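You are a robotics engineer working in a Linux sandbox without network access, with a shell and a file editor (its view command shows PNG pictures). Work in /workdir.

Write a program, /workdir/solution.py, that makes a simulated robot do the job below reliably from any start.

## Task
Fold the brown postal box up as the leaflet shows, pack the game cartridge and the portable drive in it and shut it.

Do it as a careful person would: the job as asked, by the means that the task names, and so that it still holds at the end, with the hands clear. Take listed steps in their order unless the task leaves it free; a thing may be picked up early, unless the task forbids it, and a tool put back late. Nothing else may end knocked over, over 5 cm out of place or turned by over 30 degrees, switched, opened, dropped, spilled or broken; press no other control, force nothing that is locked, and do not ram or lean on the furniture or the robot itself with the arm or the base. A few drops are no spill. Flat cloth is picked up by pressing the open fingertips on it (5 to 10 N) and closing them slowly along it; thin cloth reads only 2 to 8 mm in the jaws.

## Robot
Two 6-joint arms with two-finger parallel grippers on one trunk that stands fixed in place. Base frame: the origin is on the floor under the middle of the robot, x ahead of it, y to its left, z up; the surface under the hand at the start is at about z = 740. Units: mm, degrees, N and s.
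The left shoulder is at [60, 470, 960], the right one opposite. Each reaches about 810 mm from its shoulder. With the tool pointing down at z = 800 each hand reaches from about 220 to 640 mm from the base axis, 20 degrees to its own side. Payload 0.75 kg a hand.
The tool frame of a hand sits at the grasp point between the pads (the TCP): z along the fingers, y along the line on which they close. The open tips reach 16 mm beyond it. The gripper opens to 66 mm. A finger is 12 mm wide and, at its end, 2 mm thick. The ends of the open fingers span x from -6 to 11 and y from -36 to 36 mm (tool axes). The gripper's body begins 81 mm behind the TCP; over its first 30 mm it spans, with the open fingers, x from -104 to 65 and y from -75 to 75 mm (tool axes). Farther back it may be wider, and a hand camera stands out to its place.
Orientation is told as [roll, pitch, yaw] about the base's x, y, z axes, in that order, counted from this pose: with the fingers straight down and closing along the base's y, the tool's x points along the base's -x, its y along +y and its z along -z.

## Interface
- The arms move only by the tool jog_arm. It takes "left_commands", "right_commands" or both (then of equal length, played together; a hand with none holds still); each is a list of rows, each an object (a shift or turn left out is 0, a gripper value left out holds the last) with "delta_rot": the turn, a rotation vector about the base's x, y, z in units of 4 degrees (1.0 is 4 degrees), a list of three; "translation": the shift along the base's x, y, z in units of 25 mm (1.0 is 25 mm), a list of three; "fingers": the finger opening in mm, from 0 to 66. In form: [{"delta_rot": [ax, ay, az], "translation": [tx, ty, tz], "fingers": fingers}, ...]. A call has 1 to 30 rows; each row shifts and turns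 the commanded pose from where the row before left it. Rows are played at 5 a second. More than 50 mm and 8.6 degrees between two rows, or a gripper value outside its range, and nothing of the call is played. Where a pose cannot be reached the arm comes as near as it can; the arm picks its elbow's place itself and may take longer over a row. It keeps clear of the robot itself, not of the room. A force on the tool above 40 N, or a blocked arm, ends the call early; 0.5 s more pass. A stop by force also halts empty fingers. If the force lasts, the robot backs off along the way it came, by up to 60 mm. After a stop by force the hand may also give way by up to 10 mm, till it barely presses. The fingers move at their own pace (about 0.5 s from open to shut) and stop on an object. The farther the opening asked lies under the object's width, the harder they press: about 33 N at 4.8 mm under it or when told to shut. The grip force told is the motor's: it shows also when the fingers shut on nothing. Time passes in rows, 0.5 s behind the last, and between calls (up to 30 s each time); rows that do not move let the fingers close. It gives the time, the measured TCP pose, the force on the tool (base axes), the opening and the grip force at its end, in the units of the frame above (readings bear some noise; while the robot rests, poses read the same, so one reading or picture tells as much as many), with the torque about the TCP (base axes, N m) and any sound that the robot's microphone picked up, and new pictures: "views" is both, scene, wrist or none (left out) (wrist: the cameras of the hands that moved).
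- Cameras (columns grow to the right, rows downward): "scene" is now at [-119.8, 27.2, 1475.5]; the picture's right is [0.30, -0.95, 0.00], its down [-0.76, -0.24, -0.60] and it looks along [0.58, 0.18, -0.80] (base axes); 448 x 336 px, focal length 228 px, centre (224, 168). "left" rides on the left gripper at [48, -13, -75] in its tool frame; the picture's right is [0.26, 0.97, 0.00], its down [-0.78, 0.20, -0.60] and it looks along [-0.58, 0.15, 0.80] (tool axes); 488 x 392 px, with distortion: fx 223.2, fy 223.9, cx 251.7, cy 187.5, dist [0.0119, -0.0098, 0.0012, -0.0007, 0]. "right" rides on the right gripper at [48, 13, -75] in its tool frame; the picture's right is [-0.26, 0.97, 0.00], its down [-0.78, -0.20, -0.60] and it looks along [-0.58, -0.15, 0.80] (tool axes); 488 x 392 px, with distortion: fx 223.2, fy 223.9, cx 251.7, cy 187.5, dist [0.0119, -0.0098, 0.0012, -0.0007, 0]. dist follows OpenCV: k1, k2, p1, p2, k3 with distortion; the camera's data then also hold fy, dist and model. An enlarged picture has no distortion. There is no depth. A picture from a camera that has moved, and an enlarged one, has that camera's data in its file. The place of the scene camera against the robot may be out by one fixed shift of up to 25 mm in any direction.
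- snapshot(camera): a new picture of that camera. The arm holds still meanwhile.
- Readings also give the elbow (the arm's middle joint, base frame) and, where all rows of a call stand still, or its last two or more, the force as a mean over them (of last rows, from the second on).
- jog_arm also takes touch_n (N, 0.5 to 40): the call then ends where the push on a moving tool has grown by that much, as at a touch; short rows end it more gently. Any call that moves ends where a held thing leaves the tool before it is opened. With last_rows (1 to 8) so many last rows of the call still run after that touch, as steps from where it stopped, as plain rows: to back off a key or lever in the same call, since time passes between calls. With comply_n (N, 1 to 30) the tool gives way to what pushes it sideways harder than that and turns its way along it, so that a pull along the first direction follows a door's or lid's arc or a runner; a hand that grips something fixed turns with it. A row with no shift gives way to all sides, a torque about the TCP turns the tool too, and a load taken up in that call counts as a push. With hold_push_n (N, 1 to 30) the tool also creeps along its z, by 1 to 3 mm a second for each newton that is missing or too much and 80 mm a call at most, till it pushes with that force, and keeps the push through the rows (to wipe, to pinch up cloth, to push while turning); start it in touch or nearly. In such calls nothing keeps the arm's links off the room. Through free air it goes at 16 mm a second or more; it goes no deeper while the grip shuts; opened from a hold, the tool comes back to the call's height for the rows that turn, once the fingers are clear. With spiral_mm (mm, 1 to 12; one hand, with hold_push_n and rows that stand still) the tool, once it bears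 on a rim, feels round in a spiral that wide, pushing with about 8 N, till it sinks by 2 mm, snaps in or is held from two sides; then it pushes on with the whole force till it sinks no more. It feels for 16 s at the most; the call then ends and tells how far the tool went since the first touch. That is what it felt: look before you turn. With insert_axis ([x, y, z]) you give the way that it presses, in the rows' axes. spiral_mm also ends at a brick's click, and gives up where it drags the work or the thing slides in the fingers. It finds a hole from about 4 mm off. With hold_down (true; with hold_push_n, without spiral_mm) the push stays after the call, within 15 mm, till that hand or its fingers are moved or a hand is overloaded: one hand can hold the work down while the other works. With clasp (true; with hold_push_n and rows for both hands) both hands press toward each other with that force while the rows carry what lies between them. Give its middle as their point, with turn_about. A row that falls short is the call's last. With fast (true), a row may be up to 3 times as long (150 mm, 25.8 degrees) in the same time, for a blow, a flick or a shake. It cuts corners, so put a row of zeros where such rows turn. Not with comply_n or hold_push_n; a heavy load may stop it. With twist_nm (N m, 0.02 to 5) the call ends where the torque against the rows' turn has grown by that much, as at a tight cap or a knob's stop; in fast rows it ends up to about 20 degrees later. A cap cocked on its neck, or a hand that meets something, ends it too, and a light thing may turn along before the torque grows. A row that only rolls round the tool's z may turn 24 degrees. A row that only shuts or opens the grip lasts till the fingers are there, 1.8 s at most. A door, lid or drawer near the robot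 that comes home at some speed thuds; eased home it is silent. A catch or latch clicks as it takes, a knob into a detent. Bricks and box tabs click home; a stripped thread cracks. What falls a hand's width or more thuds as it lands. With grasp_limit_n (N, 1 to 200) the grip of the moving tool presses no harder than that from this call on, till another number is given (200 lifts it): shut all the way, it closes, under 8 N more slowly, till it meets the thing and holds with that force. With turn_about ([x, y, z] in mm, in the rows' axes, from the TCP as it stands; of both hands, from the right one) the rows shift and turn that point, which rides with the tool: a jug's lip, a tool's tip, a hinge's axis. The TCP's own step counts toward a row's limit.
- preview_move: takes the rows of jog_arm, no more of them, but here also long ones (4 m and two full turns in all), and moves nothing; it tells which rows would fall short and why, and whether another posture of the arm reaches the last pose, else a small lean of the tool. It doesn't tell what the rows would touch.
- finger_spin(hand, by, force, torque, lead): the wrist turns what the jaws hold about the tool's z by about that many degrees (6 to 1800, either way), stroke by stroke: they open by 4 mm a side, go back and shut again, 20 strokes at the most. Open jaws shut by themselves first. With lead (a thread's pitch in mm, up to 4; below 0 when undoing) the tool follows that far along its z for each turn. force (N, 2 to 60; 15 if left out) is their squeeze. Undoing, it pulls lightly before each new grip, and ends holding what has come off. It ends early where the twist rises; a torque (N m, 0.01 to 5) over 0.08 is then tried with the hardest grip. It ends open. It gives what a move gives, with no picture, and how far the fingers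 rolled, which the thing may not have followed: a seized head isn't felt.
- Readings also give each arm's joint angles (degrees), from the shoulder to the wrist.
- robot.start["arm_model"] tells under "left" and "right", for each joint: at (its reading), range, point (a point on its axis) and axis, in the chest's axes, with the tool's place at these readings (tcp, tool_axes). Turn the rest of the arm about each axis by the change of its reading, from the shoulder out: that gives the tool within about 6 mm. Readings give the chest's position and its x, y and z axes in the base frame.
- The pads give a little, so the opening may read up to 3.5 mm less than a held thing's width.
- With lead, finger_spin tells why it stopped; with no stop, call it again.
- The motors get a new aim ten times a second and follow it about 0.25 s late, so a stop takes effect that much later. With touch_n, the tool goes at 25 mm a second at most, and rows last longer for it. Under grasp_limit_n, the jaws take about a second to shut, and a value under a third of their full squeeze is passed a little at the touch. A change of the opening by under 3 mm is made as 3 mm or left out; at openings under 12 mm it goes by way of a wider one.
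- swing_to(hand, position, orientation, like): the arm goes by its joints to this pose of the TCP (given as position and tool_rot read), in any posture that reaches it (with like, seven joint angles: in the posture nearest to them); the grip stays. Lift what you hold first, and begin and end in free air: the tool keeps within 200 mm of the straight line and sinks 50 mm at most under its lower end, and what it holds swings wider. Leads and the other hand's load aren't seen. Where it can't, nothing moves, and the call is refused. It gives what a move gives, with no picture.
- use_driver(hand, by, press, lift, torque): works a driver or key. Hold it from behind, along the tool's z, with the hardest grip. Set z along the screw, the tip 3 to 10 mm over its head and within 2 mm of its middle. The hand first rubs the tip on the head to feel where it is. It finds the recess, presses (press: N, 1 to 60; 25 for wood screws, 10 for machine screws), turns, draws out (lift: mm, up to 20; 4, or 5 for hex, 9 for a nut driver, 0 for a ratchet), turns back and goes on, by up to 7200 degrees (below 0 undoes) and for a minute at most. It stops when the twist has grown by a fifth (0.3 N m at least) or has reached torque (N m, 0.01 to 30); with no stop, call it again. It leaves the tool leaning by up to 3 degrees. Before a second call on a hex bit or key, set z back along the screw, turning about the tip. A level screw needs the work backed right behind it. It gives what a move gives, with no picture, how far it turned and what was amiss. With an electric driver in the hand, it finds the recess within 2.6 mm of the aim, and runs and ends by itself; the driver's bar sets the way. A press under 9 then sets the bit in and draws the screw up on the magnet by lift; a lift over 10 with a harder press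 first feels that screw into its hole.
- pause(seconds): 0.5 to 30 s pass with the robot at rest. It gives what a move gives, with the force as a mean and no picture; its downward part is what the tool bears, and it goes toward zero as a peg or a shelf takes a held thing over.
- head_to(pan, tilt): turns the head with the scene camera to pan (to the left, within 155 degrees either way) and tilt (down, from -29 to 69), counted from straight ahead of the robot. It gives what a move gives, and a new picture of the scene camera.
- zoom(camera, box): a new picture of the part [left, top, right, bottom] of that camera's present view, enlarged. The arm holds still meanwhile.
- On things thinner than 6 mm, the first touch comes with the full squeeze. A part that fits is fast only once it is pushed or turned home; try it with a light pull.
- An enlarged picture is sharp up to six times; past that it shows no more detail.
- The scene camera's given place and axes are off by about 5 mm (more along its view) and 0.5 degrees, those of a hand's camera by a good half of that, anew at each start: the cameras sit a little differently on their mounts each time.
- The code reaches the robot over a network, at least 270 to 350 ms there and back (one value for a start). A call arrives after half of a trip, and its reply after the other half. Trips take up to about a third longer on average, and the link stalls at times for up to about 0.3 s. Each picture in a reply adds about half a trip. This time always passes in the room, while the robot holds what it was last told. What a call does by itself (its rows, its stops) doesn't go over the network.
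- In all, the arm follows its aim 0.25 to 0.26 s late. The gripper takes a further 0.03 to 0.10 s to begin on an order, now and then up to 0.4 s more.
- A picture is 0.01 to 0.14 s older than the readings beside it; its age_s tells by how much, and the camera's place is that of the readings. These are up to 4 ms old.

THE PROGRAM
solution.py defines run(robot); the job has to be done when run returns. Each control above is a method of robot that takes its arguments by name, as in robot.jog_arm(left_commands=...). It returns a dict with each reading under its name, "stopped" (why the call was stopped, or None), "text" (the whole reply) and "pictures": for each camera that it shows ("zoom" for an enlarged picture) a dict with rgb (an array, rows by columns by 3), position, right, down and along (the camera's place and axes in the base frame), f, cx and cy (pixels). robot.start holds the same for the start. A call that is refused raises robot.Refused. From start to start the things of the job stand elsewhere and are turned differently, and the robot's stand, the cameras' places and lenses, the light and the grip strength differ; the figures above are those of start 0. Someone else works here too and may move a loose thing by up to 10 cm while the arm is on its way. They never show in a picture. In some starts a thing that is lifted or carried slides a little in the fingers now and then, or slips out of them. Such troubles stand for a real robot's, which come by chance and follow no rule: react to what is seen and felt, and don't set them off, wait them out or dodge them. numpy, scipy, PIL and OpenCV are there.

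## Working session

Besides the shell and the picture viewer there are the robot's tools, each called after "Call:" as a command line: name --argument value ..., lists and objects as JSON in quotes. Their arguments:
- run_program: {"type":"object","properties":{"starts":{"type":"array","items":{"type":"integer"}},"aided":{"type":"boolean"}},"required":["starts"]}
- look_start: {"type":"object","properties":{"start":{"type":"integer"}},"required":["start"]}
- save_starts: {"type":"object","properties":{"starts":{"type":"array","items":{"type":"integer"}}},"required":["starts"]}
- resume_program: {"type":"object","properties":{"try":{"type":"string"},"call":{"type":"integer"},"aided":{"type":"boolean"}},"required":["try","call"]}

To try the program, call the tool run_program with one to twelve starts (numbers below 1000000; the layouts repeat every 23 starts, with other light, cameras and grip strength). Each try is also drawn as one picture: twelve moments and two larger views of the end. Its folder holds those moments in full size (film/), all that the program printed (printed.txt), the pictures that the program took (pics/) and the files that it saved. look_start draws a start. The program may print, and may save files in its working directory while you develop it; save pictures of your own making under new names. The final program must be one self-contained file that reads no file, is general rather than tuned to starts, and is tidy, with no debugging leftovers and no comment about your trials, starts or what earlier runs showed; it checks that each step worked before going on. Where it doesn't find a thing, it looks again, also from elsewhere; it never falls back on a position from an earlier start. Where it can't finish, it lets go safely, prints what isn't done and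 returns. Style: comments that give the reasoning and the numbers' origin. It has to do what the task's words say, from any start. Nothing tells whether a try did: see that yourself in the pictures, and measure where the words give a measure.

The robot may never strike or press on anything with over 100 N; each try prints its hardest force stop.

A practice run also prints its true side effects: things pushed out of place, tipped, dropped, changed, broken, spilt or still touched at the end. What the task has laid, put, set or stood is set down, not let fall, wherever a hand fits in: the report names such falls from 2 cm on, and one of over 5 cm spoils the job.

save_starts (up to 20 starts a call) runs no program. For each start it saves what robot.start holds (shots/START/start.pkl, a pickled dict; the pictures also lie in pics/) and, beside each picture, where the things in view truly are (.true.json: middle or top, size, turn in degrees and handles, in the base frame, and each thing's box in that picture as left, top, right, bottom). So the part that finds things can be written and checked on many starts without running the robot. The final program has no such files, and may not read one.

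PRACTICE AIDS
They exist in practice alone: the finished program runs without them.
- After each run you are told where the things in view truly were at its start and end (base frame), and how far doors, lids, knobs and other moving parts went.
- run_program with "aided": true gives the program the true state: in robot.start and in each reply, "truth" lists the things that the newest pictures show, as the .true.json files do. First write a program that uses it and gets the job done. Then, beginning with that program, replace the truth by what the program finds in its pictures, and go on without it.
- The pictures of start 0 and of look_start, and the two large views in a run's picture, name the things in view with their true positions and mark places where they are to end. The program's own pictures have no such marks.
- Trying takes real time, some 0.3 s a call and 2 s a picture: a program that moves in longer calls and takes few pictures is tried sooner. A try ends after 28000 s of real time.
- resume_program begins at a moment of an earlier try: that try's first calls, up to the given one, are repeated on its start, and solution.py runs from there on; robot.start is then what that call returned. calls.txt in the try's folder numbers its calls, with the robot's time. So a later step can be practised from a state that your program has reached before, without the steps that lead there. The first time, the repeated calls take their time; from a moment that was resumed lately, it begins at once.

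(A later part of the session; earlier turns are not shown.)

```bash
cd /workdir && cat dev/fold.py
```

```text
def sind(a): return np.sin(np.radians(a))
def cosd(a): return np.cos(np.radians(a))
def wrap(a): return (a+180)%360-180
FLOOR=2.5
# crease: place along it, the panel and point of the free edge, how far inside the anchor finger may stand, last gap
FOLDS={'side-':(0,'side-',(-134.6,0),30,152),'side+':(0,'side+',(134.6,0),30,152),
       'top':(0,'inner',(0,-163.4),32,175),'front':(0,'top',(0,-119.1),20,0),
       'wing-':(185,'wing-',(-121.7,185),26,148),'wing+':(185,'wing+',(121.7,185),26,148),'flap':(0,'flap',(0,269.4),32,172)}
class Crease:
    """Hand poses across a flat-lying crease: u runs outward over the panel, z up from the table."""
    def __init__(s,box,name,flip=1,tilt=0):
        Rs,ps=box.frames(); k=IDX[name]; j=PARENT[k]; along,panel,point,s.most,s.over=FOLDS[name]
        s.name,s.flip,s.tilt=name,flip,tilt
        a=Rs[j]@AXIS[k]; s.a=unit(a*[1,1,0]); s.u=np.cross(UP,s.a)
        s.o=Rs[j]@(PIVOT[k]+abs(AXIS[k])*along)+ps[j]; s.o[2]=TABLE
        s.edge=s.local(box.at(panel,(*point,-HALF_T))); mid=s.local(box.at(panel,(*point,0)))-[0,HALF_T]
        s.length=np.linalg.norm(mid); s.angle=np.degrees(np.arctan2(mid[1],mid[0]))
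    def at(s,box): return Crease(box,s.name,s.flip,s.tilt)
    def pose(s,u,z,lean,opening,press=None,inward=0,share=0):
        c=s.u*cosd(lean)+UP*sind(lean); R=tool_axes(rotv(c*s.tilt)@(s.u*sind(lean)-UP*cosd(lean)),c*s.flip)
        low=-4.75*np.sign(R[2,0])*min(1,abs(s.tilt)/3); foot=s.o+s.u*(u-2.8)+UP*z
        p=foot-R@(TIP+[low,-s.flip*(opening/2+2.8),0])
        return (p,R) if press is None else (p,R,-UP*press-s.u*inward,foot+c*opening*share)
    def outer(s,u,z,lean,opening,inward=0,press=0):
        p,R=s.pose(u+2.8-(opening+2.8)*cosd(lean),z-(opening+2.8)*sind(lean),lean,opening)
        return p,R,-s.u*inward-UP*press,s.o+s.u*u+UP*z
    def local(s,P): return np.array([(P-s.o)@s.u,P[2]-TABLE])
def best_crease(hand,box,name,u0,last_lean,fussy):
    options=[Crease(box,name,f,t) for f in (1,-1) for t in (0,-12,12,-22,22)]
    ease=[hand.ease([c.pose(u0,FLOOR,a,g) for a,g in zip(np.linspace(-3.5,last_lean,4),(66,60,55,45))]+[c.pose(u0,60,0,66)]) for c in options]
    k=int(np.argmax([min(e,12)-abs(c.tilt)*fussy-(50 if e<0 else 0) for c,e in zip(options,ease)])); return options[k],ease[k]
def travel(rig,p,R,grip,height=850):
    L=rig.left; here,now=L.pose
    if np.linalg.norm(here-p)>70 or np.linalg.norm(turn_between(now,R))>40:
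        if here[2]<height-5: rig.line(L,[*here[:2],height])
        rig.swing(L,[*p[:2],max(height,p[2])],R,grip=grip,grasp_limit_n=200); rig.sync(L)
    rig.line(L,p,R,grip=grip,step=18,grasp_limit_n=200)
def let_go(rig,c,u0,lean,height):
    L=rig.left; gs=np.linspace(L.opening,66,int((66-L.opening)/7)+3)[1:]
    rig.follow(L,[c.pose(u0,FLOOR,lean,g,6) for g in gs]+[c.pose(u0,4+height*t,lean*(1-t*t),66) for t in np.linspace(0.1,1,10)],list(gs)+[66]*10,learn=False,grasp_limit_n=200)
def prise(rig,box,name,attempt=0):
    L=rig.left; c=Crease(box,name); length=c.length; u0=-6; level=-np.degrees(3.4/(length-u0)); N=19; S=(14,17,12)[attempt%3]
    flat=c.edge[1]<3.5
    c,ease=best_crease(L,box,name,u0,45,1.0 if flat else 0.25); last=45
    if flat and c.tilt:
        c2,ease2=best_crease(L,box,name,u0,30,1.0)
        if abs(c2.tilt)<abs(c.tilt): c,ease,last=c2,ease2,30
    if ease<0: raise Halted('out of reach')
    high=75 if name=='front' else 30+c.edge[1]; g=66 if name=='front' else min(66,length-u0+6)
    travel(rig,*c.pose(u0,high,level,g),g); box=see(rig,box,{name:5},'above'); c=c.at(box)
    if name=='front': u0=max(c.local(box.at('inner',(0,-163.4,-HALF_T)))[0]-3,c.edge[0]+1)+2-66
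    for z in (17,9): rig.line(L,*c.pose(u0,z,level,g),step=5)
    rig.follow(L,[c.pose(u0,z,level,g,f,0,0.5) for z,f in ((5,0),(FLOOR,0),(FLOOR,3),(FLOOR,N/2),(FLOOR,N-2))],learn=False); tips(c,'down')
    u0=c.local(L.tip(-c.flip))[0]; span=c.edge[0]-u0
    rig.follow(L,[c.pose(u0,FLOOR,level,span,N-2,1,0.5)]*4,[0]*4,learn=False,grasp_limit_n=6.5); tips(c,'close')
    u0=min(c.local(L.tip(-c.flip))[0],-3); g=L.opening
    leans=np.r_[level,level,level+(30-level)*np.linspace(0,1,7)[1:]**1.3,np.arange(37.5,last+1,7.5)]; shares=np.r_[0.5,0.25,0*leans[2:]]
    ff=L.false_force(c.pose(u0,FLOOR,14,g),c.pose(u0,FLOOR,15,g))[2]
    rig.follow(L,[c.pose(u0,FLOOR,a,g-3*max(a,0)/30,N-0.15*ff,1.5,share) for a,share in zip(leans,shares)],[0]*len(leans),learn=False,grasp_limit_n=S); tips(c,'lift')
    held=L.squeeze>3 and L.opening>length-14; out='%.1f>%.1f/%.1f'%(g,L.opening,L.squeeze)
    if held: rig.call('pause',seconds=3)
    let_go(rig,c,u0,last,high+10); box[name]=(0.64*last-7 if held else 3)
    box=see(rig,box,{name:10},'prised'); log('RES',name,'S',S,'tilt',c.tilt,'HELD' if held else 'LOST',last,out,'rest %.1f'%c.at(box).angle)
    return box
def fold_over(rig,box,name,hold=8):
    L=rig.left; c=Crease(box,name); u0=max(c.edge[0]+3-66,-c.most)
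    c,ease=best_crease(L,box,name,u0,45,0.25); log(name,'over flip',c.flip,'tilt',c.tilt,'ease',ease)
    if ease<0: raise Halted('out of reach')
    high=80 if name=='front' else c.edge[1]+12; top=c.pose(u0,high,0,66)
    if np.linalg.norm(turn_between(L.pose[1],top[1]))>8 or np.linalg.norm(L.pose[0]-top[0])>45:
        travel(rig,*top,66); box=see(rig,box,{name:5},'again'); c=c.at(box); u0=max(c.edge[0]+3-66,-c.most)
    for z in (high,8): rig.line(L,*c.pose(u0,z,0,66),step=8)
    rig.follow(L,[c.pose(u0,z,0,66,f) for z,f in ((5,0),(FLOOR,0),(FLOOR,3),(FLOOR,6),(FLOOR,10))],learn=False); tips(c,'press')
    u0=c.local(L.tip(-c.flip))[0]; leans=np.linspace(0,45,11)
    slant=np.degrees(np.arcsin(np.minimum((c.edge[1]-2-u0*sind(leans))/c.length,1))); slant=np.minimum(slant,max(slant[0],58))
    if name=='front': slant=np.minimum(slant,93-leans)
    gs=np.minimum(c.length*cosd(slant)-u0*cosd(leans)-0.0875*c.edge[1]+1.5*sind(slant)-2*leans/45,64)
    rig.follow(L,[c.pose(u0,FLOOR,0,gs[0],12)]*3,[gs[0]-5]*3,learn=False,grasp_limit_n=5)
    rig.follow(L,[c.pose(u0,FLOOR,a,g,12,1) for a,g in zip(leans[1:],gs[1:])],gs[1:]-3,learn=False); tips(c,'lean %.0f %.1f'%(slant[-1],gs[-1]))
    done=slant[-1]>49 and name!='front'
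    if done:
        slope=np.tan(np.radians(180-c.over)); end=max((0.2-slope*u0)/(0.68+0.73*slope),5)
        gs=np.linspace(min(L.opening,gs[-1]+2),end-1.5,int((gs[-1]-end)/4)+3)[1:]
        for part,force in ((gs[:2],7),(gs[2:],11)):
            rig.follow(L,[c.pose(u0,FLOOR,45,max(g,end+1),12,1) for g in part],part,learn=False,grasp_limit_n=force); tips(c,'shut %.1f'%part[-1])
            if L.opening>part[-1]+5: break
    rig.call('pause',seconds=hold if done or name=='front' else 1); let_go(rig,c,u0,45,75 if name in('front','top') else 55); box[name]=80 if done else 50
    return see(rig,box,{name:10},'folded')
def raise_panel(rig,box,name,rest):
    for attempt in range(7):
        angle=Crease(box,name).angle
        if angle>rest: return box
        try: box=prise(rig,box,name,attempt) if angle<15 else fold_over(rig,box,name)
        except Halted as e: box=recover(rig,box,e)
    raise Halted('not raised')
def recover(rig,box,e):
    log('RES halted',e); L=rig.left; rig.line(L,L.pose[0]+[0,0,6],grip=66,grasp_limit_n=200); rig.line(L,L.pose[0]+[0,0,70]); return see(rig,box,{},'halted')
def turned(box,point,turn):
    b=box.copy(); P=box.at('base',point); T=rotv(box.R@turn); b.R=T@box.R; b.p=P+T@(box.p-P); return b
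def wall_pose(box,name,flip,z=27):
    c=Crease(box,name); R=tool_axes(-UP,c.u*flip)
    return tcp_for(c.o+UP*z+c.u*3,R),R
def moved(box,goal,t):
    b=box.copy(); mid=np.array([0,50,0.]); b.R=rotv([0,0,t*wrap(goal.yaw-box.yaw)])@box.R
    b.p=(1-t)*(box.p+box.R@mid)+t*(goal.p+goal.R@mid)-b.R@mid; return b
def drag(rig,box,goal):
    L=rig.left
    for _ in range(3):
        if np.linalg.norm((box.p-goal.p)[:2])<22 and abs(wrap(box.yaw-goal.yaw))<9: break
        options=[(n,f,e) for n in ('side-','side+') if box[n]>65 for f in (1,-1) for e in (1,0.6)]
        score=[min(L.ease([wall_pose(moved(box,goal,t),n,f) for t in np.linspace(0,e,7)]),10)+5*e for n,f,e in options]
        name,flip,end=options[int(np.argmax(score))]; log('drag',name,flip,end,max(score))
        travel(rig,*wall_pose(box,name,flip,75),36); box=see(rig,box,{name:5},'wall')
        for z in (52,27): rig.line(L,*wall_pose(box,name,flip,z),step=9)
        rig.follow(L,[wall_pose(box,name,flip)]*3,[0]*3,grasp_limit_n=25)
        n=int(max(np.linalg.norm(box.p-goal.p)/10,abs(wrap(box.yaw-goal.yaw))/3.5)*end)+3
        new=moved(box,goal,end)
        rig.follow(L,[wall_pose(moved(box,goal,t),name,flip,31) for t in np.linspace(0,end,n)]+[wall_pose(new,name,flip,z) for z in (29,27)],learn=False)
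        rig.follow(L,[wall_pose(new,name,flip,z) for z in (27,27,27,40,58,75)],[36]*6,grasp_limit_n=200)
        box=see(rig,new,{name:5},'dragged')
    return box
def ear_pose(box,name,angle,flip,depth=11,radius=34):
    b=box.copy(); b[name]=angle; Rs,ps=b.frames(); k=IDX[name]; sx=1 if name[-1]=='+' else -1; sy=np.sign(PIVOT[k][1])
    R=tool_axes(-sx*Rs[k][:,0],flip*Rs[k][:,2])
    return tcp_for(Rs[k]@[sx*(132.6-depth),sy*(60.7+radius),0]+ps[k],R),R
def fold_ear(rig,box,name,over):
    L=rig.left; t=box[name]; sy=np.sign(PIVOT[IDX[name]][1])
    ease,flip=max((L.ease([ear_pose(box,name,a,f) for a in np.linspace(t,over,6)]),f) for f in (1,-1))
    if ease<0: raise Halted('out of reach')
    travel(rig,*ear_pose(box,name,t,flip,-40),30); box=see(rig,box,{name:5},'ear'); t=box[name]
    for d in (-8,11): rig.line(L,*ear_pose(box,name,t,flip,d),step=8)
    rig.follow(L,[ear_pose(box,name,t,flip)]*3,[0]*3,grasp_limit_n=20)
    pitched=turned(box,(0,sy*60.7,0),[4*sy,0,0]); pitched.p[2]-=1
    rig.follow(L,[ear_pose(pitched,name,a,flip) for a in np.r_[t,np.linspace(t,over,25)]],learn=False)
    rig.call('pause',seconds=7)
    rig.follow(L,[ear_pose(pitched if a>110 else box,name,a,flip) for a in np.linspace(over,92,10)[1:]],learn=False)
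    rig.follow(L,[ear_pose(box,name,92,flip,d) for d in (11,11,11,0,-15,-30,-45)],[24]*7,grasp_limit_n=200); box[name]=85
    return see(rig,box,{name:10},'eared')
def folded(box,**angles):
    b=box.copy()
    for name,angle in angles.items(): b[name]=angle
    return b
def scoop(c,angle,opening,inward=0):
    off=HALF_T+10*sind(max(60-angle,0))
    return c.outer(45*cosd(angle)+off*sind(angle),max(HALF_T+45*sind(angle)-off*cosd(angle),4),np.interp(angle,[60,92],[-30,-22]),opening,inward)
def shifted(pose,by): return (pose[0]+by,*pose[1:])
def roll_front(rig,box):
    L=rig.left; free={'front':5}
    ease,flip=max((L.ease([scoop(Crease(box,'front',f),a,66) for a in (20,92)]+[Crease(box,'front',f).pose(-8,17,0,10)]),f) for f in (1,-1)); c=Crease(box,'front',flip)
    travel(rig,*shifted(scoop(c,box['front'],66),UP*55+c.u*6)[:2],66); box=see(rig,box,free,'roll')
    for _ in range(3):
        c=c.at(box); start=scoop(c,box['front'],66); was=box.p.copy()
        rig.line(L,*shifted(start,c.u*6)[:2],step=10)
        rig.follow(L,[shifted(start,-c.u*d+UP*max(d-12,0)*0.5) for d in np.linspace(2,32,9)],learn=False,views='scene'); tips(c,'push')
        rig.follow(L,[shifted(start,-c.u*d+UP*z) for d,z in ((20,8),(8,6),(-3,10),(-6,25),(-6,40),(-6,55))]); box=see(rig,box,free,'pushed')
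        if np.linalg.norm(box.p-was)<22: break
    c=c.at(box); rig.line(L,*shifted(scoop(c,box['front'],66),c.u*6)[:2],step=10)
    angles=np.linspace(box['front'],92,13)
    rig.follow(L,[scoop(c,a,66,a/30) for a in angles]+[scoop(c,92,g,3) for g in (58,50,44)],[66]*13+[58,50,44],learn=False,views='scene'); tips(c,'rise')
    way=[]
    for a in np.linspace(165,264,22):
        u=1.0-36*cosd(a-180)-np.interp(a,[220,262],[3,5]); z=np.interp(a,[220,262],[55,53])-36*sind(a-180); low=min(z,44)
        way.append((0.5,low,-np.degrees(np.arctan2(z-low,0.5-u)),np.hypot(z-low,0.5-u),3))
    for part in (way[:8],way[8:15],way[15:]):
        rig.follow(L,[c.outer(*x) for x in part],[x[3] for x in part],learn=False,views='scene',grasp_limit_n=15); tips(c,'roll')
        if c.local(L.tip(flip))[1]>part[-1][1]+6: log('RES jammed'); break
    else:
        squeeze(rig,c,17,200,0); squeeze(rig,c,17,12,30); squeeze(rig,c,12,200,0)
    return unhand(rig,c,box)
def squeeze(rig,c,z,force,press):
    L=rig.left
    rig.follow(L,[c.pose(-8.5,z,0,10)]*6,[0]*6,learn=False,views='scene',grasp_limit_n=force); tips(c,'squeeze')
    if press:
        rig.follow(L,[c.pose(-8.5,z-4*t,0,10,press*t,0,0.5) for t in np.linspace(0.2,1,5)],learn=False,views='scene'); tips(c,'drag down')
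    rig.call('pause',seconds=4)
def unhand(rig,c,box):
    L=rig.left; z=c.local(L.tip())[1]
    way=[(-16,z,20),(-24,z+3,30),(-34,z+8,44),(-44,z+14,60),(-47,z+24,66),(-47,z+40,66),(-44,75,66),(-40,90,66)]
    rig.follow(L,[c.pose(u,z,0,g) for u,z,g in way],[g for u,z,g in way],grasp_limit_n=200)
    return see(rig,box,{'front':5,'top':5,'inner':5},'rolled')
def press_top(rig,box,force=26,inward=1):
    L=rig.left
    def pose(box,flip,u,z,press=None):
        c=Crease(box,'front'); R=tool_axes(-UP,c.a*flip); P=c.o+c.u*u+UP*z
        return (tcp_for(P,R),R) if press is None else (tcp_for(P,R),R,-UP*press-c.u*inward*press/force,P)
    ease,flip=max((L.ease([pose(box,f,0,z) for z in (90,50)]),f) for f in (1,-1))
    travel(rig,*pose(box,flip,0,90),30); box=see(rig,box,{'front':5,'top':5,'inner':5},'press'); c=Crease(box,'front')
    def apex(front,top):
        b=folded(box,front=front,top=top); return c.local(b.at('top',(0,-119.1,0)))+[1.5,1.5]
    way=[apex(box['front']+t*(92-box['front']),box['top']) for t in (0,0.33,0.67,1)]+[apex(92,box['top']+t*(90-box['top'])) for t in np.linspace(0.2,1,5)]
    forces=[0,2,4,6,10,14,18,22,force]
    for z in (12,4): rig.line(L,*pose(box,flip,way[0][0],way[0][1]+z),step=6)
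    for a,b in ((0,4),(4,7),(7,9)):
        rig.follow(L,[pose(box,flip,*x,f) for x,f in zip(way[a:b],forces[a:b])],learn=False,views='scene'); log('   press',c.local(L.tip()),L.force,brief('front',*WATCH))
    rig.call('pause',seconds=4)
    rig.follow(L,[pose(box,flip,*way[-1],f) for f in (15,5)]+[pose(box,flip,way[-1][0],z) for z in (55,62,75,90)],learn=False)
    return see(rig,box,{'front':5,'top':5,'inner':5},'pressed')
def resqueeze(rig,box,force,press):
    L=rig.left
    ease,flip=max((L.ease([Crease(box,'front',f).pose(-20,z,0,50) for z in (90,15)]),f) for f in (1,-1)); c=Crease(box,'front',flip)
    travel(rig,*c.pose(-46,85,0,66),66); box=see(rig,box,{'front':5,'top':5,'inner':5},'again'); c=c.at(box)
    rig.line(L,*c.pose(-46,22,0,66),step=10)
    way=[(-38,22,50),(-30,21,36),(-22,20,26),(-15,19,18)]
    rig.follow(L,[c.pose(u,z,0,g) for u,z,g in way],[g for u,z,g in way],learn=False,grasp_limit_n=15)
    squeeze(rig,c,19,force,press); return unhand(rig,c,box)
def item_pose(x,y,yaw,z):
    R=tool_axes(-UP,np.array([-sind(yaw),cosd(yaw),0])); return tcp_for([x,y,z],R),R
def pull_closer(rig,item):
    L=rig.left; at=np.array([item[0],item[1],TABLE+16]); out=(at-SHOULDER['left'])*[1,1,0]; far=np.linalg.norm(out); out/=far
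    R=tool_axes(out*sind(35)-UP*cosd(35),np.cross(UP,out)); end=at-out*(far-545)
    def pose(P,z,press=None):
        foot=P+UP*z; p=tcp_for(foot+R[:,0]*4.75*np.sign(R[2,0]),R)
        return (p,R) if press is None else (p,R,-UP*press,foot)
    travel(rig,*pose(at,40),26); rig.line(L,*pose(at,5),step=8)
    rig.follow(L,[pose(at,0,f) for f in (0,3,6)]+[pose(P,0,6) for P in np.linspace(at,end,12)]+[pose(end,z) for z in (5,15,40)],learn=False)
    return (*end[:2],item[2])
def pack(rig,box,name,item,width,across):
    L=rig.left
    def grips(item): return max((L.ease([item_pose(item[0],item[1],item[2]+f,z) for z in (830,745)]),f) for f in (0,180))
    if grips(item)[0]<0: item=pull_closer(rig,item)
    turn=grips(item)[1]; travel(rig,*item_pose(item[0],item[1],item[2]+turn,810),66); item=see_item(rig,name,item)
    x,y,yaw=item[0],item[1],item[2]+turn
    for z in (768,745): rig.line(L,*item_pose(x,y,yaw,z),step=10)
    rig.follow(L,[item_pose(x,y,yaw,745)]*5,[0]*5,grasp_limit_n=25); low=L.tip()[2]-TABLE; log('gripped',L.opening,L.squeeze,low)
    X,Y,_=box.at('base',(across,3,0))
    ease,yaw2=max((L.ease([item_pose(X,Y,box.yaw+f,z) for z in (830,748)]),box.yaw+f) for f in (90,270))
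    rig.line(L,*item_pose(x,y,yaw,815),step=15); rig.swing(L,*item_pose(X,Y,yaw2,815)); log('carried',L.opening)
    for z in (800,757): rig.line(L,*item_pose(X,Y,yaw2,z),step=8)
    rig.line(L,*item_pose(X,Y,yaw2,TABLE+low+2.5),step=4)
    rig.follow(L,[item_pose(X,Y,yaw2,TABLE+low+z) for z in (2.5,2.5,2.5,10,25,45,70)],[width+6]*7,grasp_limit_n=200)
    return see(rig,box,{},'packed')
def front_grip(box,flip,z=18):
    R=tool_axes(-box.R[:,2],flip*box.R[:,1]); return tcp_for(box.at('base',(0,-60.5,z)),R),R
def raise_back(rig,box,over=85):
    L=rig.left
    def tipped(a): b=turned(box,(0,64,0),[-a,0,0]); b.p[2]+=min(a/5,1.5); return b
    ease,flip=max((L.ease([front_grip(tipped(a),f) for a in np.linspace(0,over,8)]),f) for f in (1,-1)); log('back',ease,flip)
    if ease<0: raise Halted('out of reach')
    travel(rig,*front_grip(box,flip,90),40); box=see(rig,box,{},'back')
    for z in (58,18): rig.line(L,*front_grip(box,flip,z),step=9)
    rig.follow(L,[front_grip(box,flip)]*4,[0]*4,grasp_limit_n=200); log('  held',L.opening)
    rig.follow(L,[front_grip(tipped(a),flip) for a in np.linspace(0,over,25)[1:]],learn=False,views='scene'); log('  tipped',L.opening,L.force,truth())
    rig.call('pause',seconds=7)
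    rig.follow(L,[front_grip(tipped(a),flip) for a in np.r_[np.linspace(over,4,20)[1:],2,0]],learn=False)
    rig.follow(L,[front_grip(box,flip,z) for z in (18,18,18,30,50,70,90)],[40]*7,grasp_limit_n=200); box['back']=45
    return see(rig,box,{'back':10},'backed')
def lid_grip(box,flip,depth=16,ahead=17):
    Rs,ps=box.frames(); k=IDX['lid']; R=tool_axes(-Rs[k][:,1],flip*Rs[k][:,2])
    return tcp_for(Rs[k]@[0,230.2-depth,ahead]+ps[k],R),R
def crease_lid(rig,box,over=55):
    L=rig.left
    def way(box): return [folded(box,back=a) for a in np.linspace(box['back'],91,9)]+[folded(box,back=91,lid=a) for a in np.linspace(box['lid'],over,11)[1:]]
    ease,flip=max((L.ease([lid_grip(b,f) for b in way(box)[::2]]),f) for f in (1,-1)); log('lid',ease,flip)
    if ease<0: raise Halted('out of reach')
    travel(rig,*lid_grip(box,flip,-35),66,930); box=see(rig,box,{'back':5},'lid'); boxes=way(box)
    for d in (-8,16): rig.line(L,*lid_grip(box,flip,d),step=8)
    rig.follow(L,[lid_grip(box,flip)]*4,[0]*4,grasp_limit_n=10); log('  held',L.opening)
    def pushed(b,f): p,R=lid_grip(b,flip); return p,R,R[:,2]*f,p
    rig.follow(L,[pushed(b,np.interp(b['back'],[60,91],[0,5])) for b in boxes[:9]],learn=False,views='scene'); log('  up',L.opening,L.force,truth())
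    rig.follow(L,[pushed(b,np.interp(b['lid'],[20,45],[7,1])) for b in boxes[9:]],learn=False,views='scene'); log('  over',L.opening,L.force,truth())
    rig.call('pause',seconds=6); rest=folded(box,back=55,lid=0.64*over-6)
    rig.follow(L,[lid_grip(folded(box,back=91+t*(55-91),lid=over+t*(rest['lid']-over)),flip) for t in np.linspace(0,1,13)[1:]],learn=False)
    rig.follow(L,[lid_grip(rest,flip,d) for d in (16,16,16,5,-10,-25,-40)],[66]*7,grasp_limit_n=200)
    return see(rig,rest,{'back':10,'lid':10},'creased')
def lid_pose(box,flip,ahead=0,above=0,press=None):
    forward_=-box.R[:,1]; a=max(box['back']+box['lid'],106); R=tool_axes(-UP,box.R[:,0]*flip)
    corner=box.at('lid',(0,230.2,-HALF_T))+12*(forward_*cosd(a)-UP*sind(a))+forward_*ahead+UP*above
    p=tcp_for(corner-forward_*4.75*np.clip((180-a)/30,0,1),R)
    return (p,R) if press is None else (p,R,-UP*press,corner)
def shut_lid(rig,box,force=14):
    L=rig.left
    def way(box):
        b0,l0=box['back'],box['lid']
        return [folded(box,back=b0+t*(92-b0),lid=l0+t*(max(l0,45)-l0)) for t in np.linspace(0,1,22)]+[folded(box,back=92,lid=l) for l in np.linspace(max(l0,45),88,19)[1:]]
    ease,flip=max((L.ease([lid_pose(b,f) for b in way(box)[::6]]),f) for f in (1,-1)); log('shut',ease,flip)
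    travel(rig,*lid_pose(box,flip,-15,50),40,930); box=see(rig,box,{'back':5,'lid':5,'flap':5},'behind'); boxes=way(box)
    rig.line(L,*lid_pose(box,flip,-12),step=10)
    for a,b in ((0,12),(12,22),(22,28),(28,32),(32,36),(36,40)):
        rig.follow(L,[lid_pose(x,flip,min(i/6,3)) for i,x in enumerate(boxes)][a:b],learn=False,views='scene')
        log('   shut',L.tip()-lid_pose(boxes[b-1],flip)[0]-[0,0,-16],L.force,brief('back','lid','flap','wing-','wing+','inner','side-'))
    rig.follow(L,[lid_pose(boxes[-1],flip,3,0,f) for f in (4,8,force)],learn=False,views='scene'); log('   down',L.tip(),L.force,brief('back','lid','flap','wing-','wing+','inner','side-'))
    rig.call('pause',seconds=12)
    rig.follow(L,[lid_pose(boxes[-1],flip,3,0,5)]+[lid_pose(boxes[-1],flip,3,z) for z in (3,10,25,45,70,100)],learn=False,views='scene'); log('RES lid',truth())
    return see(rig,boxes[-1],{'back':5,'lid':5},'shut')
```

```bash
cd /workdir && cat dev/dbg.py dev/devtools.py dev/p1.py dev/p4.py; ls runs | tail -30; ls runs/052_start2 | head -50
```

```text
def draw(v,box,sc=2,found=None):
    im=cv2.resize((255*(v.rgb/255)**0.75).astype(np.uint8),None,fx=sc,fy=sc,interpolation=cv2.INTER_CUBIC).copy()
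    cs,_=cv2.findContours(cv2.resize(v.hidden,None,fx=sc,fy=sc,interpolation=cv2.INTER_NEAREST),cv2.RETR_LIST,cv2.CHAIN_APPROX_SIMPLE); cv2.drawContours(im,cs,-1,(90,90,160),1)
    e=edges(v,box)
    if len(e['i']):
        wh,val=find_edges(v,e,3); good=((abs(wh)<1.5)&(val>0)).any(1)
        for uv,g,f in zip(e['uv'],good,e['faint']):
            cv2.circle(im,tuple(np.round((uv*sc-.5)*8).astype(int)),10,((0,255,255) if f else (0,255,0)) if g else ((255,0,255) if f else (255,0,0)),-1,cv2.LINE_AA,3)
    return im
def tile(ims,cols,path):
    H=max(i.shape[0] for i in ims);W=max(i.shape[1] for i in ims); M=np.zeros((H*((len(ims)+cols-1)//cols),W*cols,3),np.uint8)
    for k,i in enumerate(ims): M[k//cols*H:k//cols*H+i.shape[0],k%cols*W:k%cols*W+i.shape[1]]=i
    cv2.imwrite(path,M[...,::-1])
import pickle,base64,zlib,time
np.set_printoptions(suppress=True,precision=1,linewidth=200)
LIMIT=1500; T0=time.time(); RIG=None; REC=[]; _LOG=open('log.txt','w')
def _fmt(a): return '%.2f'%a if isinstance(a,(float,np.floating)) else str(a)
def log(*a): print('[%d]'%(RIG.calls if RIG else 0),*[_fmt(x) for x in a],file=_LOG,flush=True)
def say(*a): log(*a); print('[%d]'%(RIG.calls if RIG else 0),*[_fmt(x) for x in a])
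def angles(box): return ' '.join('%s=%.0f'%(n.replace(' ','_'),a) for n,a in zip(NAMES,box.q) if abs(a)>0.5)
def truth(r=None):
    r=r or RIG.lastpic; T=r.get('truth') or []
    if isinstance(T,dict): T=T.get('things',[])
    return ' '.join(('%s=%.1f'%(t['name'][17:].replace(' ','_'),t['now']) if 'now' in t else 'box=%s,%.0f,tilt%s'%([int(c) for c in t['centre']],t['yaw'],t.get('tilt'))) for t in T if t['name'].startswith('brown') and (abs(t.get('now',0))>0.6 or t['name']=='brown postal box'))
def show(tag,v,box,info):
    cv2.imwrite('v%03d_%s.png'%(RIG.calls,tag),draw(v,box,1)[...,::-1])
    log('see',tag,info['n'],info['share'],box.p[:2],box.yaw,angles(box),'cam',info['x'][-6:],'| T',truth())
class Spy:
    def __init__(s,robot): s._r=robot; s.start=robot.start; s.Refused=robot.Refused
    def __getattr__(s,n):
        f=getattr(s._r,n)
        def g(**k):
            if time.time()-T0>LIMIT: raise SystemError('time guard')
            r=f(**k)
            if RIG and 'left_position' in r:
                REC.append((n,k,{a:b for a,b in r.items() if a not in('pictures','truth','text')},{h:RIG.hands[h].cmd for h in RIG.hands}))
            if r.get('pictures') and RIG: RIG.lastpic={'truth':r.get('truth')}
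            for a in r:
                if 'sound' in a or 'hear' in a or 'micro' in a: log('SOUND',a,r[a])
            return r
        return g
def checkpoint(name,**extra):
    d={k:v for k,v in RIG.__dict__.items() if k not in('robot','last','info')}
    enc=lambda o:('H',o.__dict__) if isinstance(o,Hand) else ('B',o.__dict__) if isinstance(o,Box) else o
    d={k:enc(v) for k,v in d.items() if k!='hands'}
    pickle.dump((d,{k:enc(v) for k,v in extra.items()}),open('ck_%s.pkl'%name,'wb')); log('CHECKPOINT',name,RIG.calls)
def restore(rig,blob):
    d,extra=pickle.loads(zlib.decompress(base64.b64decode(blob)))
    def dec(o):
        if isinstance(o,tuple) and len(o)==2 and isinstance(o[0],str) and o[0] in 'HB' and isinstance(o[1],dict):
            x=object.__new__(Hand if o[0]=='H' else Box); x.__dict__.update(o[1]); return x
        return o
    rig.__dict__.update({k:dec(v) for k,v in d.items()}); rig.hands={'left':rig.left,'right':rig.right}
    return {k:dec(v) for k,v in extra.items()}
def rep(h,box,tag=''):
    p,R=h.pose; loc=lambda P:box.R.T@(P-[*box.p[:2],TABLE])
    log(tag,h.name,'tip-',loc(h.tip(-1)),'tip+',loc(h.tip(1)),'z',(box.R.T@R[:,2]).round(2).tolist(),'err',p-h.pose_at(h.goal)[0],'F',h.force,'g',h.opening,h.squeeze)
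def spy(P,half=50,tag='',cam='right'):
    if getattr(RIG,'spyview',None) is None or RIG.spyview[0]!=cam:
        pic=RIG.call('snapshot',camera=cam)['pictures'][cam]; v=View(pic); RIG.spyview=(cam,v.p,v.R,v.f,v.c,v.size)
    _,p,R,f,c,size=RIG.spyview; d=(np.array(P,float)-p)@R; u,w=np.clip(d[:2]/d[2]*f+c,[half,half*.8],size-[half,half*.8])
    r=RIG.call('zoom',camera=cam,box=[int(u-half),int(w-half*.8),int(u+half),int(w+half*.8)])
    im=r['pictures']['zoom']['rgb']; cv2.imwrite('z%03d_%s.png'%(RIG.calls,tag),(255*(np.array(im)/255)**0.7).astype(np.uint8)[::-1,::-1,::-1]); log('spy',tag,truth())
TN={'left side':'side-','right side':'side+','left front ear':'front ear-','right front ear':'front ear+','left back ear':'back ear-','right back ear':'back ear+','front wall':'front','wall top':'top','inner wall':'inner','back wall':'back','lid':'lid','left lid wing':'wing-','right lid wing':'wing+','lid flap':'flap'}
def true_box(box,cam='left'):
    if cam: RIG.call('snapshot',camera=cam)
    T=RIG.lastpic['truth']; T=T.get('things',[]) if isinstance(T,dict) else T; box=box.copy()
    for t in T:
        if t['name']=='brown postal box': box.p[:2]=t['centre'][:2]; box.R=rotv([0,0,t['yaw']])
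        elif t['name'][17:] in TN and 'now' in t: box[TN[t['name'][17:]]]=t['now']
    return box
def see(rig,box,free,tag,sd=2,radii=(14,8,4,3)):
    hand=rig.left; r=rig.call('snapshot',camera='left'); t=true_box(box,None)
    pickle.dump(dict(pic=r['pictures']['left'],hand=dict(hand.__dict__),prior=box.__dict__,true=t.__dict__,free=free),open('s%03d_%s.pkl'%(rig.calls,tag),'wb'))
    v=rig.wrist_view(hand,r); new,info=fit([v],t,[sd,sd,0,0,0,sd/3],np.zeros(len(NAMES)),(1,1,1,.4,.4,.4),radii)
    hand.local+=info['x'][-6:]; show(tag,v,new,info); return new
def brief(*names):
    T=RIG.lastpic['truth'] or []; T=T.get('things',[]) if isinstance(T,dict) else T; out=''
    for t in T:
        if t['name']=='brown postal box': out+='(%d,%d,%d,%d,t%d) '%(*t['centre'],t['yaw'],t['tilt'])
        elif 'now' in t and TN.get(t['name'][17:]) in names: out+='%s=%.1f '%(TN[t['name'][17:]],t['now'])
    return out
WATCH=[]
def tips(c,tag):
    L=RIG.left; p,R=L.pose; f=lambda v:'%.1f,%.1f'%tuple(v)
    log('  ',tag,'A',f(c.local(L.tip(-c.flip))),'B',f(c.local(L.tip(c.flip))),'ln %.1f'%np.degrees(np.arcsin(c.flip*R[2,1])),'F %.0f,%.0f'%(L.force@c.u,L.force[2]),'g %.1f %.1f'%(L.opening,L.squeeze),brief(c.name,*WATCH) if RIG.last.get('pictures') else '')
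def truth(r=None):
    T=RIG.lastpic['truth'] or []; T=T.get('things',[]) if isinstance(T,dict) else T
    return brief(*[TN[t['name'][17:]] for t in T if 'now' in t and t['name'][17:] in TN and abs(t['now'])>2])
def show(tag,v,box,info):
    cv2.imwrite('v%03d_%s.png'%(RIG.calls,tag),draw(v,box,1)[...,::-1])
    log('see',tag,info['n'],info['share'],box.p[:2],'%.1f'%box.yaw,'| T',truth())
def begin(robot):
    global RIG
    import signal
    def boom(*a): raise SystemError('wall clock guard')
    try: signal.signal(signal.SIGALRM,boom); signal.alarm(LIMIT)
    except Exception as e: print('no alarm',e)
    robot=Spy(robot); RIG=rig=Rig(robot); rig.lastpic={'truth':robot.start.get('truth')}
    if CK: return rig,restore(rig,CK)
    box=true_box(Box(0,0,0),None)
    rig.swing(rig.right,[350,-300,1050],DOWN); o=np.r_[box.p[:2]-[403,299],0]*0.7
    rig.calibrate(rig.left,box,[(np.array(p)+o,from_rpy(r)) for p,r in (([400,300,900],[0,0,0]),([360,330,860],[0,0,-90]),([330,300,820],[0,25,80]),([480,300,820],[20,-15,80]))],False)
    checkpoint('cal',box=box); return rig,dict(box=box)
def true_item(name,T=None):
    T=T or RIG.lastpic['truth']; T=T.get('things',[]) if isinstance(T,dict) else T
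    return next(((*t['centre'][:2],t['yaw']) for t in T if t['name']==name),None)
def see_item(rig,name,item):
    r=rig.call('snapshot',camera='left'); t=true_item(name)
    pickle.dump(dict(pic=r['pictures']['left'],hand=dict(rig.left.__dict__),prior=item,true=t,name=name),open('i%03d.pkl'%rig.calls,'wb')); log('item',name,item,t)
    return item if t is None else (t[0],t[1],item[2]+(t[2]-item[2]+90)%180-90)
LIMIT=2300
def run(robot):
    items={n:true_item(n,robot.start['truth']) for n in ('game cartridge','portable drive')} if not CK else None
    rig,ex=begin(robot); box=ex['box']; L=rig.left
    latched=lambda b:b['top']>75 and b['front']+b['top']+b['inner']>260
    try:
        names=sorted(('side-','side+'),key=lambda n:-(lambda c,e:min(e,12)-abs(c.tilt)*0.6+2*(n=='side-'))(*best_crease(L,box,n,-6,45,0.6)))
        box=raise_panel(rig,box,names[0],79); box=drag(rig,box,Box(385,335,-72))
        box=raise_panel(rig,box,names[1],79); goal=Box(412,305,-42); box=drag(rig,box,goal)
        checkpoint('sides',box=box)
        for name in ('front ear-','back ear-','back ear+','front ear+'): box=fold_ear(rig,box,name,150 if name[0]=='f' else 160)
        box=drag(rig,box,goal); checkpoint('ears',box=box); WATCH[:]=['inner']
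        box=raise_panel(rig,box,'top',82); checkpoint('vee',box=box); WATCH[:]=['top','inner','front ear-','front ear+','side-']
        box=raise_panel(rig,box,'front',14.9); box=drag(rig,box,Box(410,335,0)); checkpoint('front',box=box,items=items)
        for step in (roll_front,press_top,lambda r,b:resqueeze(r,b,18,26),lambda r,b:press_top(r,b,30,3)):
            try: box=step(rig,box)
            except Halted as e: box=recover(rig,box,e)
            log('RES front',box['front'],box['top'],box['inner'])
            if latched(box): break
        checkpoint('rolled',box=box,items=items); WATCH[:]=[]
        box=drag(rig,box,Box(392,295,-47))
        for name,rest in (('wing-',74),('wing+',74),('flap',94)): box=raise_panel(rig,box,name,rest)
        box=drag(rig,box,Box(400,265,-10)); checkpoint('flaps',box=box,items=items)
        box=raise_back(rig,box); checkpoint('back',box=box,items=items)
        for (name,item),across in zip(sorted(items.items(),key=lambda x:np.hypot(x[1][0]-60,x[1][1]-470)),(-33,33)):
            box=pack(rig,box,name,item,54 if name[0]=='g' else 50,across)
        checkpoint('packed',box=box)
        box=crease_lid(rig,box); checkpoint('lifted',box=box)
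        box=shut_lid(rig,box); checkpoint('shut',box=box)
    except Halted as e: say('HALT',e)
LIMIT=1100
def prise2(rig,box,name,S,ramp,N=21):
    L=rig.left; length=Crease(box,name).length; u0=-7; level=-np.degrees(3.4/(length-u0)); last=30
    ease,flip=max((L.ease([Crease(box,name,f).pose(u0,FLOOR,a,g) for a,g in zip(np.linspace(-3.5,last,4),(66,60,55,55))]+[Crease(box,name,f).pose(u0,60,0,66)]),f) for f in (1,-1))
    if ease<1: log('SKIP',name); return box
    c=Crease(box,name,flip); g=min(66,length-u0+5); r=c.o-SHOULDER['left']; psi=wrap(np.degrees(np.arctan2(c.u[1],c.u[0])-np.arctan2(r[1],r[0])))
    if 65<abs(psi)<115 and name=='top': return box
    travel(rig,*c.pose(u0,30,level,g),g); box=see(rig,box,{name:5},'above'); c=c.at(box)
    for z in (17,9): rig.line(L,*c.pose(u0,z,level,g),step=5)
    rig.follow(L,[c.pose(u0,z,level,g,f,0,0.5) for z,f in ((5,0),(FLOOR,0),(FLOOR,3),(FLOOR,9))],learn=False); tips(c,'down')
    u0,floor=c.local(L.tip(-c.flip))-[0,0.6]; floor=min(floor,6); span=c.edge[0]-u0
    rig.follow(L,[c.pose(u0,floor,level,g,N-3,0,0.4)]+[c.pose(u0,floor,level,span,N-3,1,0.4)]*4,[None]+[0]*4,learn=False,grasp_limit_n=6.5); tips(c,'close')
    u0=c.local(L.tip(-c.flip))[0]; g=L.opening
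    leans=np.r_[level,level+(30-level)*np.linspace(0,1,7)[1:]**1.3]; shares=np.r_[0.3,0*leans[1:]]; drags=ramp*np.array([0.25,0.55,0.8,1,1,1,1])
    ff=L.false_force(c.pose(u0,FLOOR,14,g),c.pose(u0,FLOOR,15,g))[2]
    rig.follow(L,[c.pose(u0-d,floor,a,g-3*max(a,0)/30,N-0.15*ff,1.5,share) for a,share,d in zip(leans,shares,drags)],[0]*len(leans),learn=False,grasp_limit_n=S); tips(c,'lift')
    o,sq,F=L.opening,L.squeeze,L.force[2]; held=sq>3 and o>length-14
    let_go(rig,c,c.local(L.tip(-c.flip))[0],last,40); box[name]=15 if held else 2
    box=see(rig,box,{name:10},'prised'); log('RES',name,'ramp',ramp,'S',S,'psi %.0f r %.0f'%(abs(psi),np.hypot(*r[:2])),'HELD' if held else 'LOST','%.0f>%.0f F %.0f'%(g,o,F),'rest %.1f'%c.at(box).angle)
    return box
def run(robot):
    rig,ex=begin(robot); box=ex['box']; L=rig.left; k=int(box.p[0]*7+box.p[1]*3)
    for i,name in enumerate(('side+','side-','wing+','wing-','flap','top')):
        v=(k+i)%4
        if box.at(FOLDS[name][1],(*FOLDS[name][2],0))[1]>560: continue
        try: box=prise2(rig,box,name,(10,14)[v&1],(5,11)[v>>1])
        except Halted as e: box=recover(rig,box,name+str(e)[:20]+str(e)[72:80])
050_start19
050_start2
050_start4
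050_start9
051_start0
051_start1
051_start10
051_start14
051_start15
051_start19
051_start21
051_start22
051_start3
051_start4
051_start7
051_start8
052_start0
052_start16
052_start19
052_start2
052_start7
052_start9
053_start0
053_start13
053_start14
053_start20
053_start22
053_start7
053_start8
053_start9
calls.txt
ck_cal.pkl
ck_ears.pkl
ck_front.pkl
ck_rolled.pkl
ck_sides.pkl
ck_vee.pkl
film
film.png
log.txt
pics
printed.txt
s014_above.pkl
s022_prised.pkl
s030_folded.pkl
s040_folded.pkl
s042_wall.pkl
s049_dragged.pkl
s054_above.pkl
s061_prised.pkl
s063_above.pkl
s070_prised.pkl
s072_above.pkl
s079_prised.pkl
s081_above.pkl
s089_prised.pkl
s097_folded.pkl
s107_folded.pkl
s112_wall.pkl
s118_dragged.pkl
s123_ear.pkl
s131_eared.pkl
s135_ear.pkl
s143_eared.pkl
s147_ear.pkl
s155_eared.pkl
s159_ear.pkl
s167_eared.pkl
s171_above.pkl
s179_prised.pkl
s187_folded.pkl
s195_folded.pkl
s205_folded.pkl
s207_above.pkl
s215_prised.pkl
s220_wall.pkl
s226_dragged.pkl
s231_roll.pkl
s235_pushed.pkl
s239_pushed.pkl
```

View /workdir/start0/pics/000_scene.png

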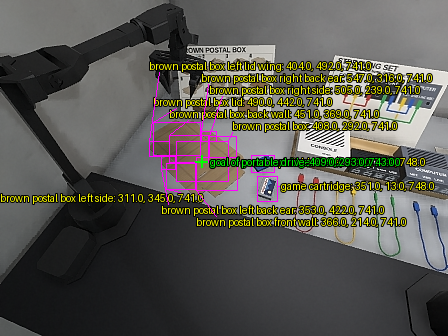

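```bash
cd /workdir && cat > solution.py <<'E'
import time
def run(robot):
    t=time.time(); robot.pause(seconds=10); print(time.strftime('%X',time.gmtime(t)),time.strftime('%X',time.gmtime()))
E
grep -h CHECKPOINT runs/052_start{0,2,7,16}/log.txt | tr '\n' ' '; head -5 runs/052_start2/calls.txt; grep -n "front\b.*\|see " runs/052_start2/log.txt | sed -n '/prised/,$p' | tail -32 | cut -c1-260
```

```text
[9] CHECKPOINT cal 9 [116] CHECKPOINT sides 116 [165] CHECKPOINT ears 165 [213] CHECKPOINT vee 213 [234] CHECKPOINT front 234 [287] CHECKPOINT rolled 287 [400] CHECKPOINT flaps 400 [413] CHECKPOINT back 413 [443] CHECKPOINT packed 443 [9] CHECKPOINT cal 9 [118] CHECKPOINT sides 118 [167] CHECKPOINT ears 167 [205] CHECKPOINT vee 205 [226] CHECKPOINT front 226 [289] CHECKPOINT rolled 289 [9] CHECKPOINT cal 9 [119] CHECKPOINT sides 119 [168] CHECKPOINT ears 168 [218] CHECKPOINT vee 218 [241] CHECKPOINT front 241 [303] CHECKPOINT rolled 303 [9] CHECKPOINT cal 9 [101] CHECKPOINT sides 101 [150] CHECKPOINT ears 150 [188] CHECKPOINT vee 188 [209] CHECKPOINT front 209 [272] CHECKPOINT rolled 272 1 2.8 s jog_arm
2 4.8 s jog_arm
3 5.2 s snapshot
4 9.0 s jog_arm
5 9.3 s snapshot
121:[262]    press [ 0.3 54.8] [ 2.  -7.2 33. ] (408,380,741,-1,t0) top=2.9 inner=98.7 front=81.3 front ear-=88.3 front ear+=107.5 side-=84.9 
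122:[265] see pressed 280 0.42 [409.4 380.2] -1.3 | T (409,380,741,-1,t0) inner=90.2 front=46.0 front ear+=90.2 front ear-=88.2 side-=84.9 side+=81.7 back ear-=91.0 back ear+=87.8 back=5.2 
123:[265] RES front 46.00 1.50 90.20
124:[269] see again 201 0.73 [408.3 381. ] -0.9 | T (409,380,741,-1,t0) inner=90.2 front=46.0 front ear+=90.2 front ear-=88.2 side+=81.7 side-=84.9 back ear+=87.8 back ear-=91.0 back=5.2 
125:[272]    squeeze A -3.7,18.4 B -3.7,18.4 ln 0.0 F -2,5 g 0.0 16.9 (409,378,741,-1,t0) inner=143.9 front=34.5 top=4.1 front ear+=94.6 front ear-=94.8 side-=84.1 
126:[273]    drag down A -9.2,1.2 B -9.2,1.2 ln -1.1 F -0,10 g 0.0 16.7 (408,374,741,-1,t0) front=36.0 front ear-=88.2 inner=92.0 top=1.5 front ear+=90.2 side-=83.7 
127:[276] see rolled 220 0.72 [411.2 354.4] -0.3 | T (412,355,741,0,t0) inner=84.8 front ear-=87.8 front ear+=89.9 front=35.9 side-=83.7 side+=81.3 back ear-=91.0 back ear+=87.8 back=4.3 
128:[276] RES front 35.90 -0.30 84.80
129:[281] see press 216 0.73 [411.7 354.6] -0.1 | T (412,355,741,0,t0) inner=84.8 front=35.9 front ear-=87.8 front ear+=89.9 side-=83.7 side+=81.3 back ear-=91.0 back=4.3 
130:[284]    press [-3.7 50.4] [ 8.5 -5.  -3.5] (412,358,741,-1,t0) inner=119.9 top=2.8 front=35.1 front ear-=89.2 front ear+=89.7 side-=83.7 
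131:[285]    press [-16.2  43.1] [ 1.1 -1.8  4.3] (408,364,741,-2,t0) inner=128.7 front=38.6 top=3.9 front ear-=98.7 front ear+=98.2 side-=83.7 
132:[286]    press [-27.   27.9] [ 1.4 -2.   5.5] (403,374,741,-4,t0) inner=147.0 front=39.4 top=5.4 front ear-=99.5 front ear+=99.2 side-=83.3 
133:[289] see pressed 260 0.55 [413.5 363.7] -1.8 | T (413,364,741,-2,t0) inner=92.0 front=36.7 front ear-=88.2 front ear+=90.2 side-=82.5 side+=80.9 back ear-=91.0 back ear+=87.8 back=4.5 
134:[289] RES front 36.70 1.30 92.00
137:[294] see wall 160 0.76 [411.8 363.5] -1.8 | T (413,364,741,-2,t0) side-=82.5 back ear-=91.0 front ear-=88.2 inner=92.0 front=36.7 back=4.5 back ear+=87.8 side+=80.9 
138:[300] see dragged 161 0.79 [388.9 296. ] -46.8 | T (390,296,741,-47,t0) side-=85.6 back ear-=91.0 front ear-=88.1 inner=91.9 front=36.7 back=4.4 back ear+=87.8 side+=80.9 
139:[305] see above 289 0.63 [389.6 296.3] -46.7 | T (390,296,741,-47,t0) back ear-=91.0 back=4.4 side-=85.6 back ear+=87.8 front ear-=88.1 side+=80.9 front=36.7 inner=91.9 
143:[313] see halted 339 0.70 [407.5 292. ] -43.7 | T (408,291,741,-44,t0) wing-=17.5 back ear-=91.0 back=4.1 side-=85.2 back ear+=87.8 front ear-=88.0 inner=91.7 front=36.7 front ear+=89.9 
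145:[315] see again 279 0.66 [407.4 291.4] -43.8 | T (408,291,741,-44,t0) wing-=17.5 back ear-=91.0 back=4.1 side-=85.2 back ear+=87.8 front ear-=88.0 side+=80.9 front=36.7 front ear+=89.9 
150:[325] see folded 395 0.50 [409.8 289.7] -43.3 | T (409,290,741,-43,t0) wing-=92.2 back ear-=91.0 back=3.9 side-=85.2 back ear+=87.7 front ear-=87.9 side+=80.8 front=36.8 inner=91.6 
151:[330] see above 73 0.58 [411.7 290.1] -43.3 | T (409,290,741,-43,t0) back ear+=87.7 back=3.9 wing-=92.2 back ear-=91.0 side-=85.2 front=36.8 front ear-=87.9 inner=91.6 
155:[338] see prised 84 0.99 [397.8 309.8] -48.9 | T (397,310,741,-49,t0) wing+=16.3 back ear+=87.7 back=3.7 wing-=92.2 back ear-=91.0 side-=85.1 front=36.8 inner=91.5 front ear-=87.8 
161:[347] see folded 91 0.87 [392.7 315.7] -49.9 | T (392,316,741,-50,t0) wing+=47.7 back ear+=87.7 back=3.8 wing-=92.1 back ear-=91.0 side-=85.1 front=36.8 inner=91.5 front ear-=87.8 
167:[357] see folded 114 0.87 [389.6 319.2] -49.9 | T (390,319,741,-50,t0) wing+=87.6 back ear+=87.7 back=3.8 wing-=92.1 back ear-=90.9 side-=85.1 front=36.8 front ear-=87.8 inner=91.5 
169:[362] see again 83 0.90 [390.2 319.7] -49.9 | T (390,319,741,-50,t0) wing+=87.6 wing-=92.1 back=3.8 back ear+=87.7 back ear-=90.9 side-=85.1 front ear-=87.8 front=36.8 
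172:[370] see folded 81 0.95 [386.9 319. ] -49.7 | T (387,318,741,-50,t0) wing+=87.6 wing-=92.1 back=3.7 back ear+=87.7 back ear-=90.9 side-=85.0 front ear-=87.7 
176:[378] see folded 84 0.93 [386.8 319.6] -49.8 | T (387,318,741,-50,t0) wing+=87.6 wing-=92.1 back=3.7 back ear+=87.7 back ear-=90.9 side-=85.0 front ear-=87.7 
180:[386] see folded 85 0.92 [386.8 317.7] -49.7 | T (387,317,741,-50,t0) wing+=87.6 wing-=92.1 back=3.9 back ear+=87.7 back ear-=90.9 side-=85.0 front ear-=87.7 front=36.8 
184:[394] see folded 85 0.91 [386.6 317.1] -49.9 | T (386,317,741,-50,t0) wing+=87.6 wing-=92.1 back=3.9 back ear+=87.7 back ear-=90.9 side-=85.0 front ear-=87.7 front=36.8 
188:[402] see folded 86 0.92 [385.9 317.4] -50.0 | T (386,317,741,-50,t0) wing+=87.6 wing-=92.1 back=4.0 back ear+=87.7 back ear-=90.9 side-=85.0 front ear-=87.7 front=36.8 
192:[410] see folded 84 0.93 [386.1 317.4] -50.4 | T (386,318,741,-50,t0) wing+=87.6 wing-=92.0 back=4.1 back ear+=87.7 back ear-=90.9 side-=85.0 front ear-=87.7 
196:[418] see folded 85 0.91 [384.6 318.5] -50.8 | T (384,318,741,-51,t0) wing+=87.5 wing-=92.0 back=4.0 back ear+=87.7 back ear-=90.9 side-=85.0 front ear-=87.7 front=36.8 
```

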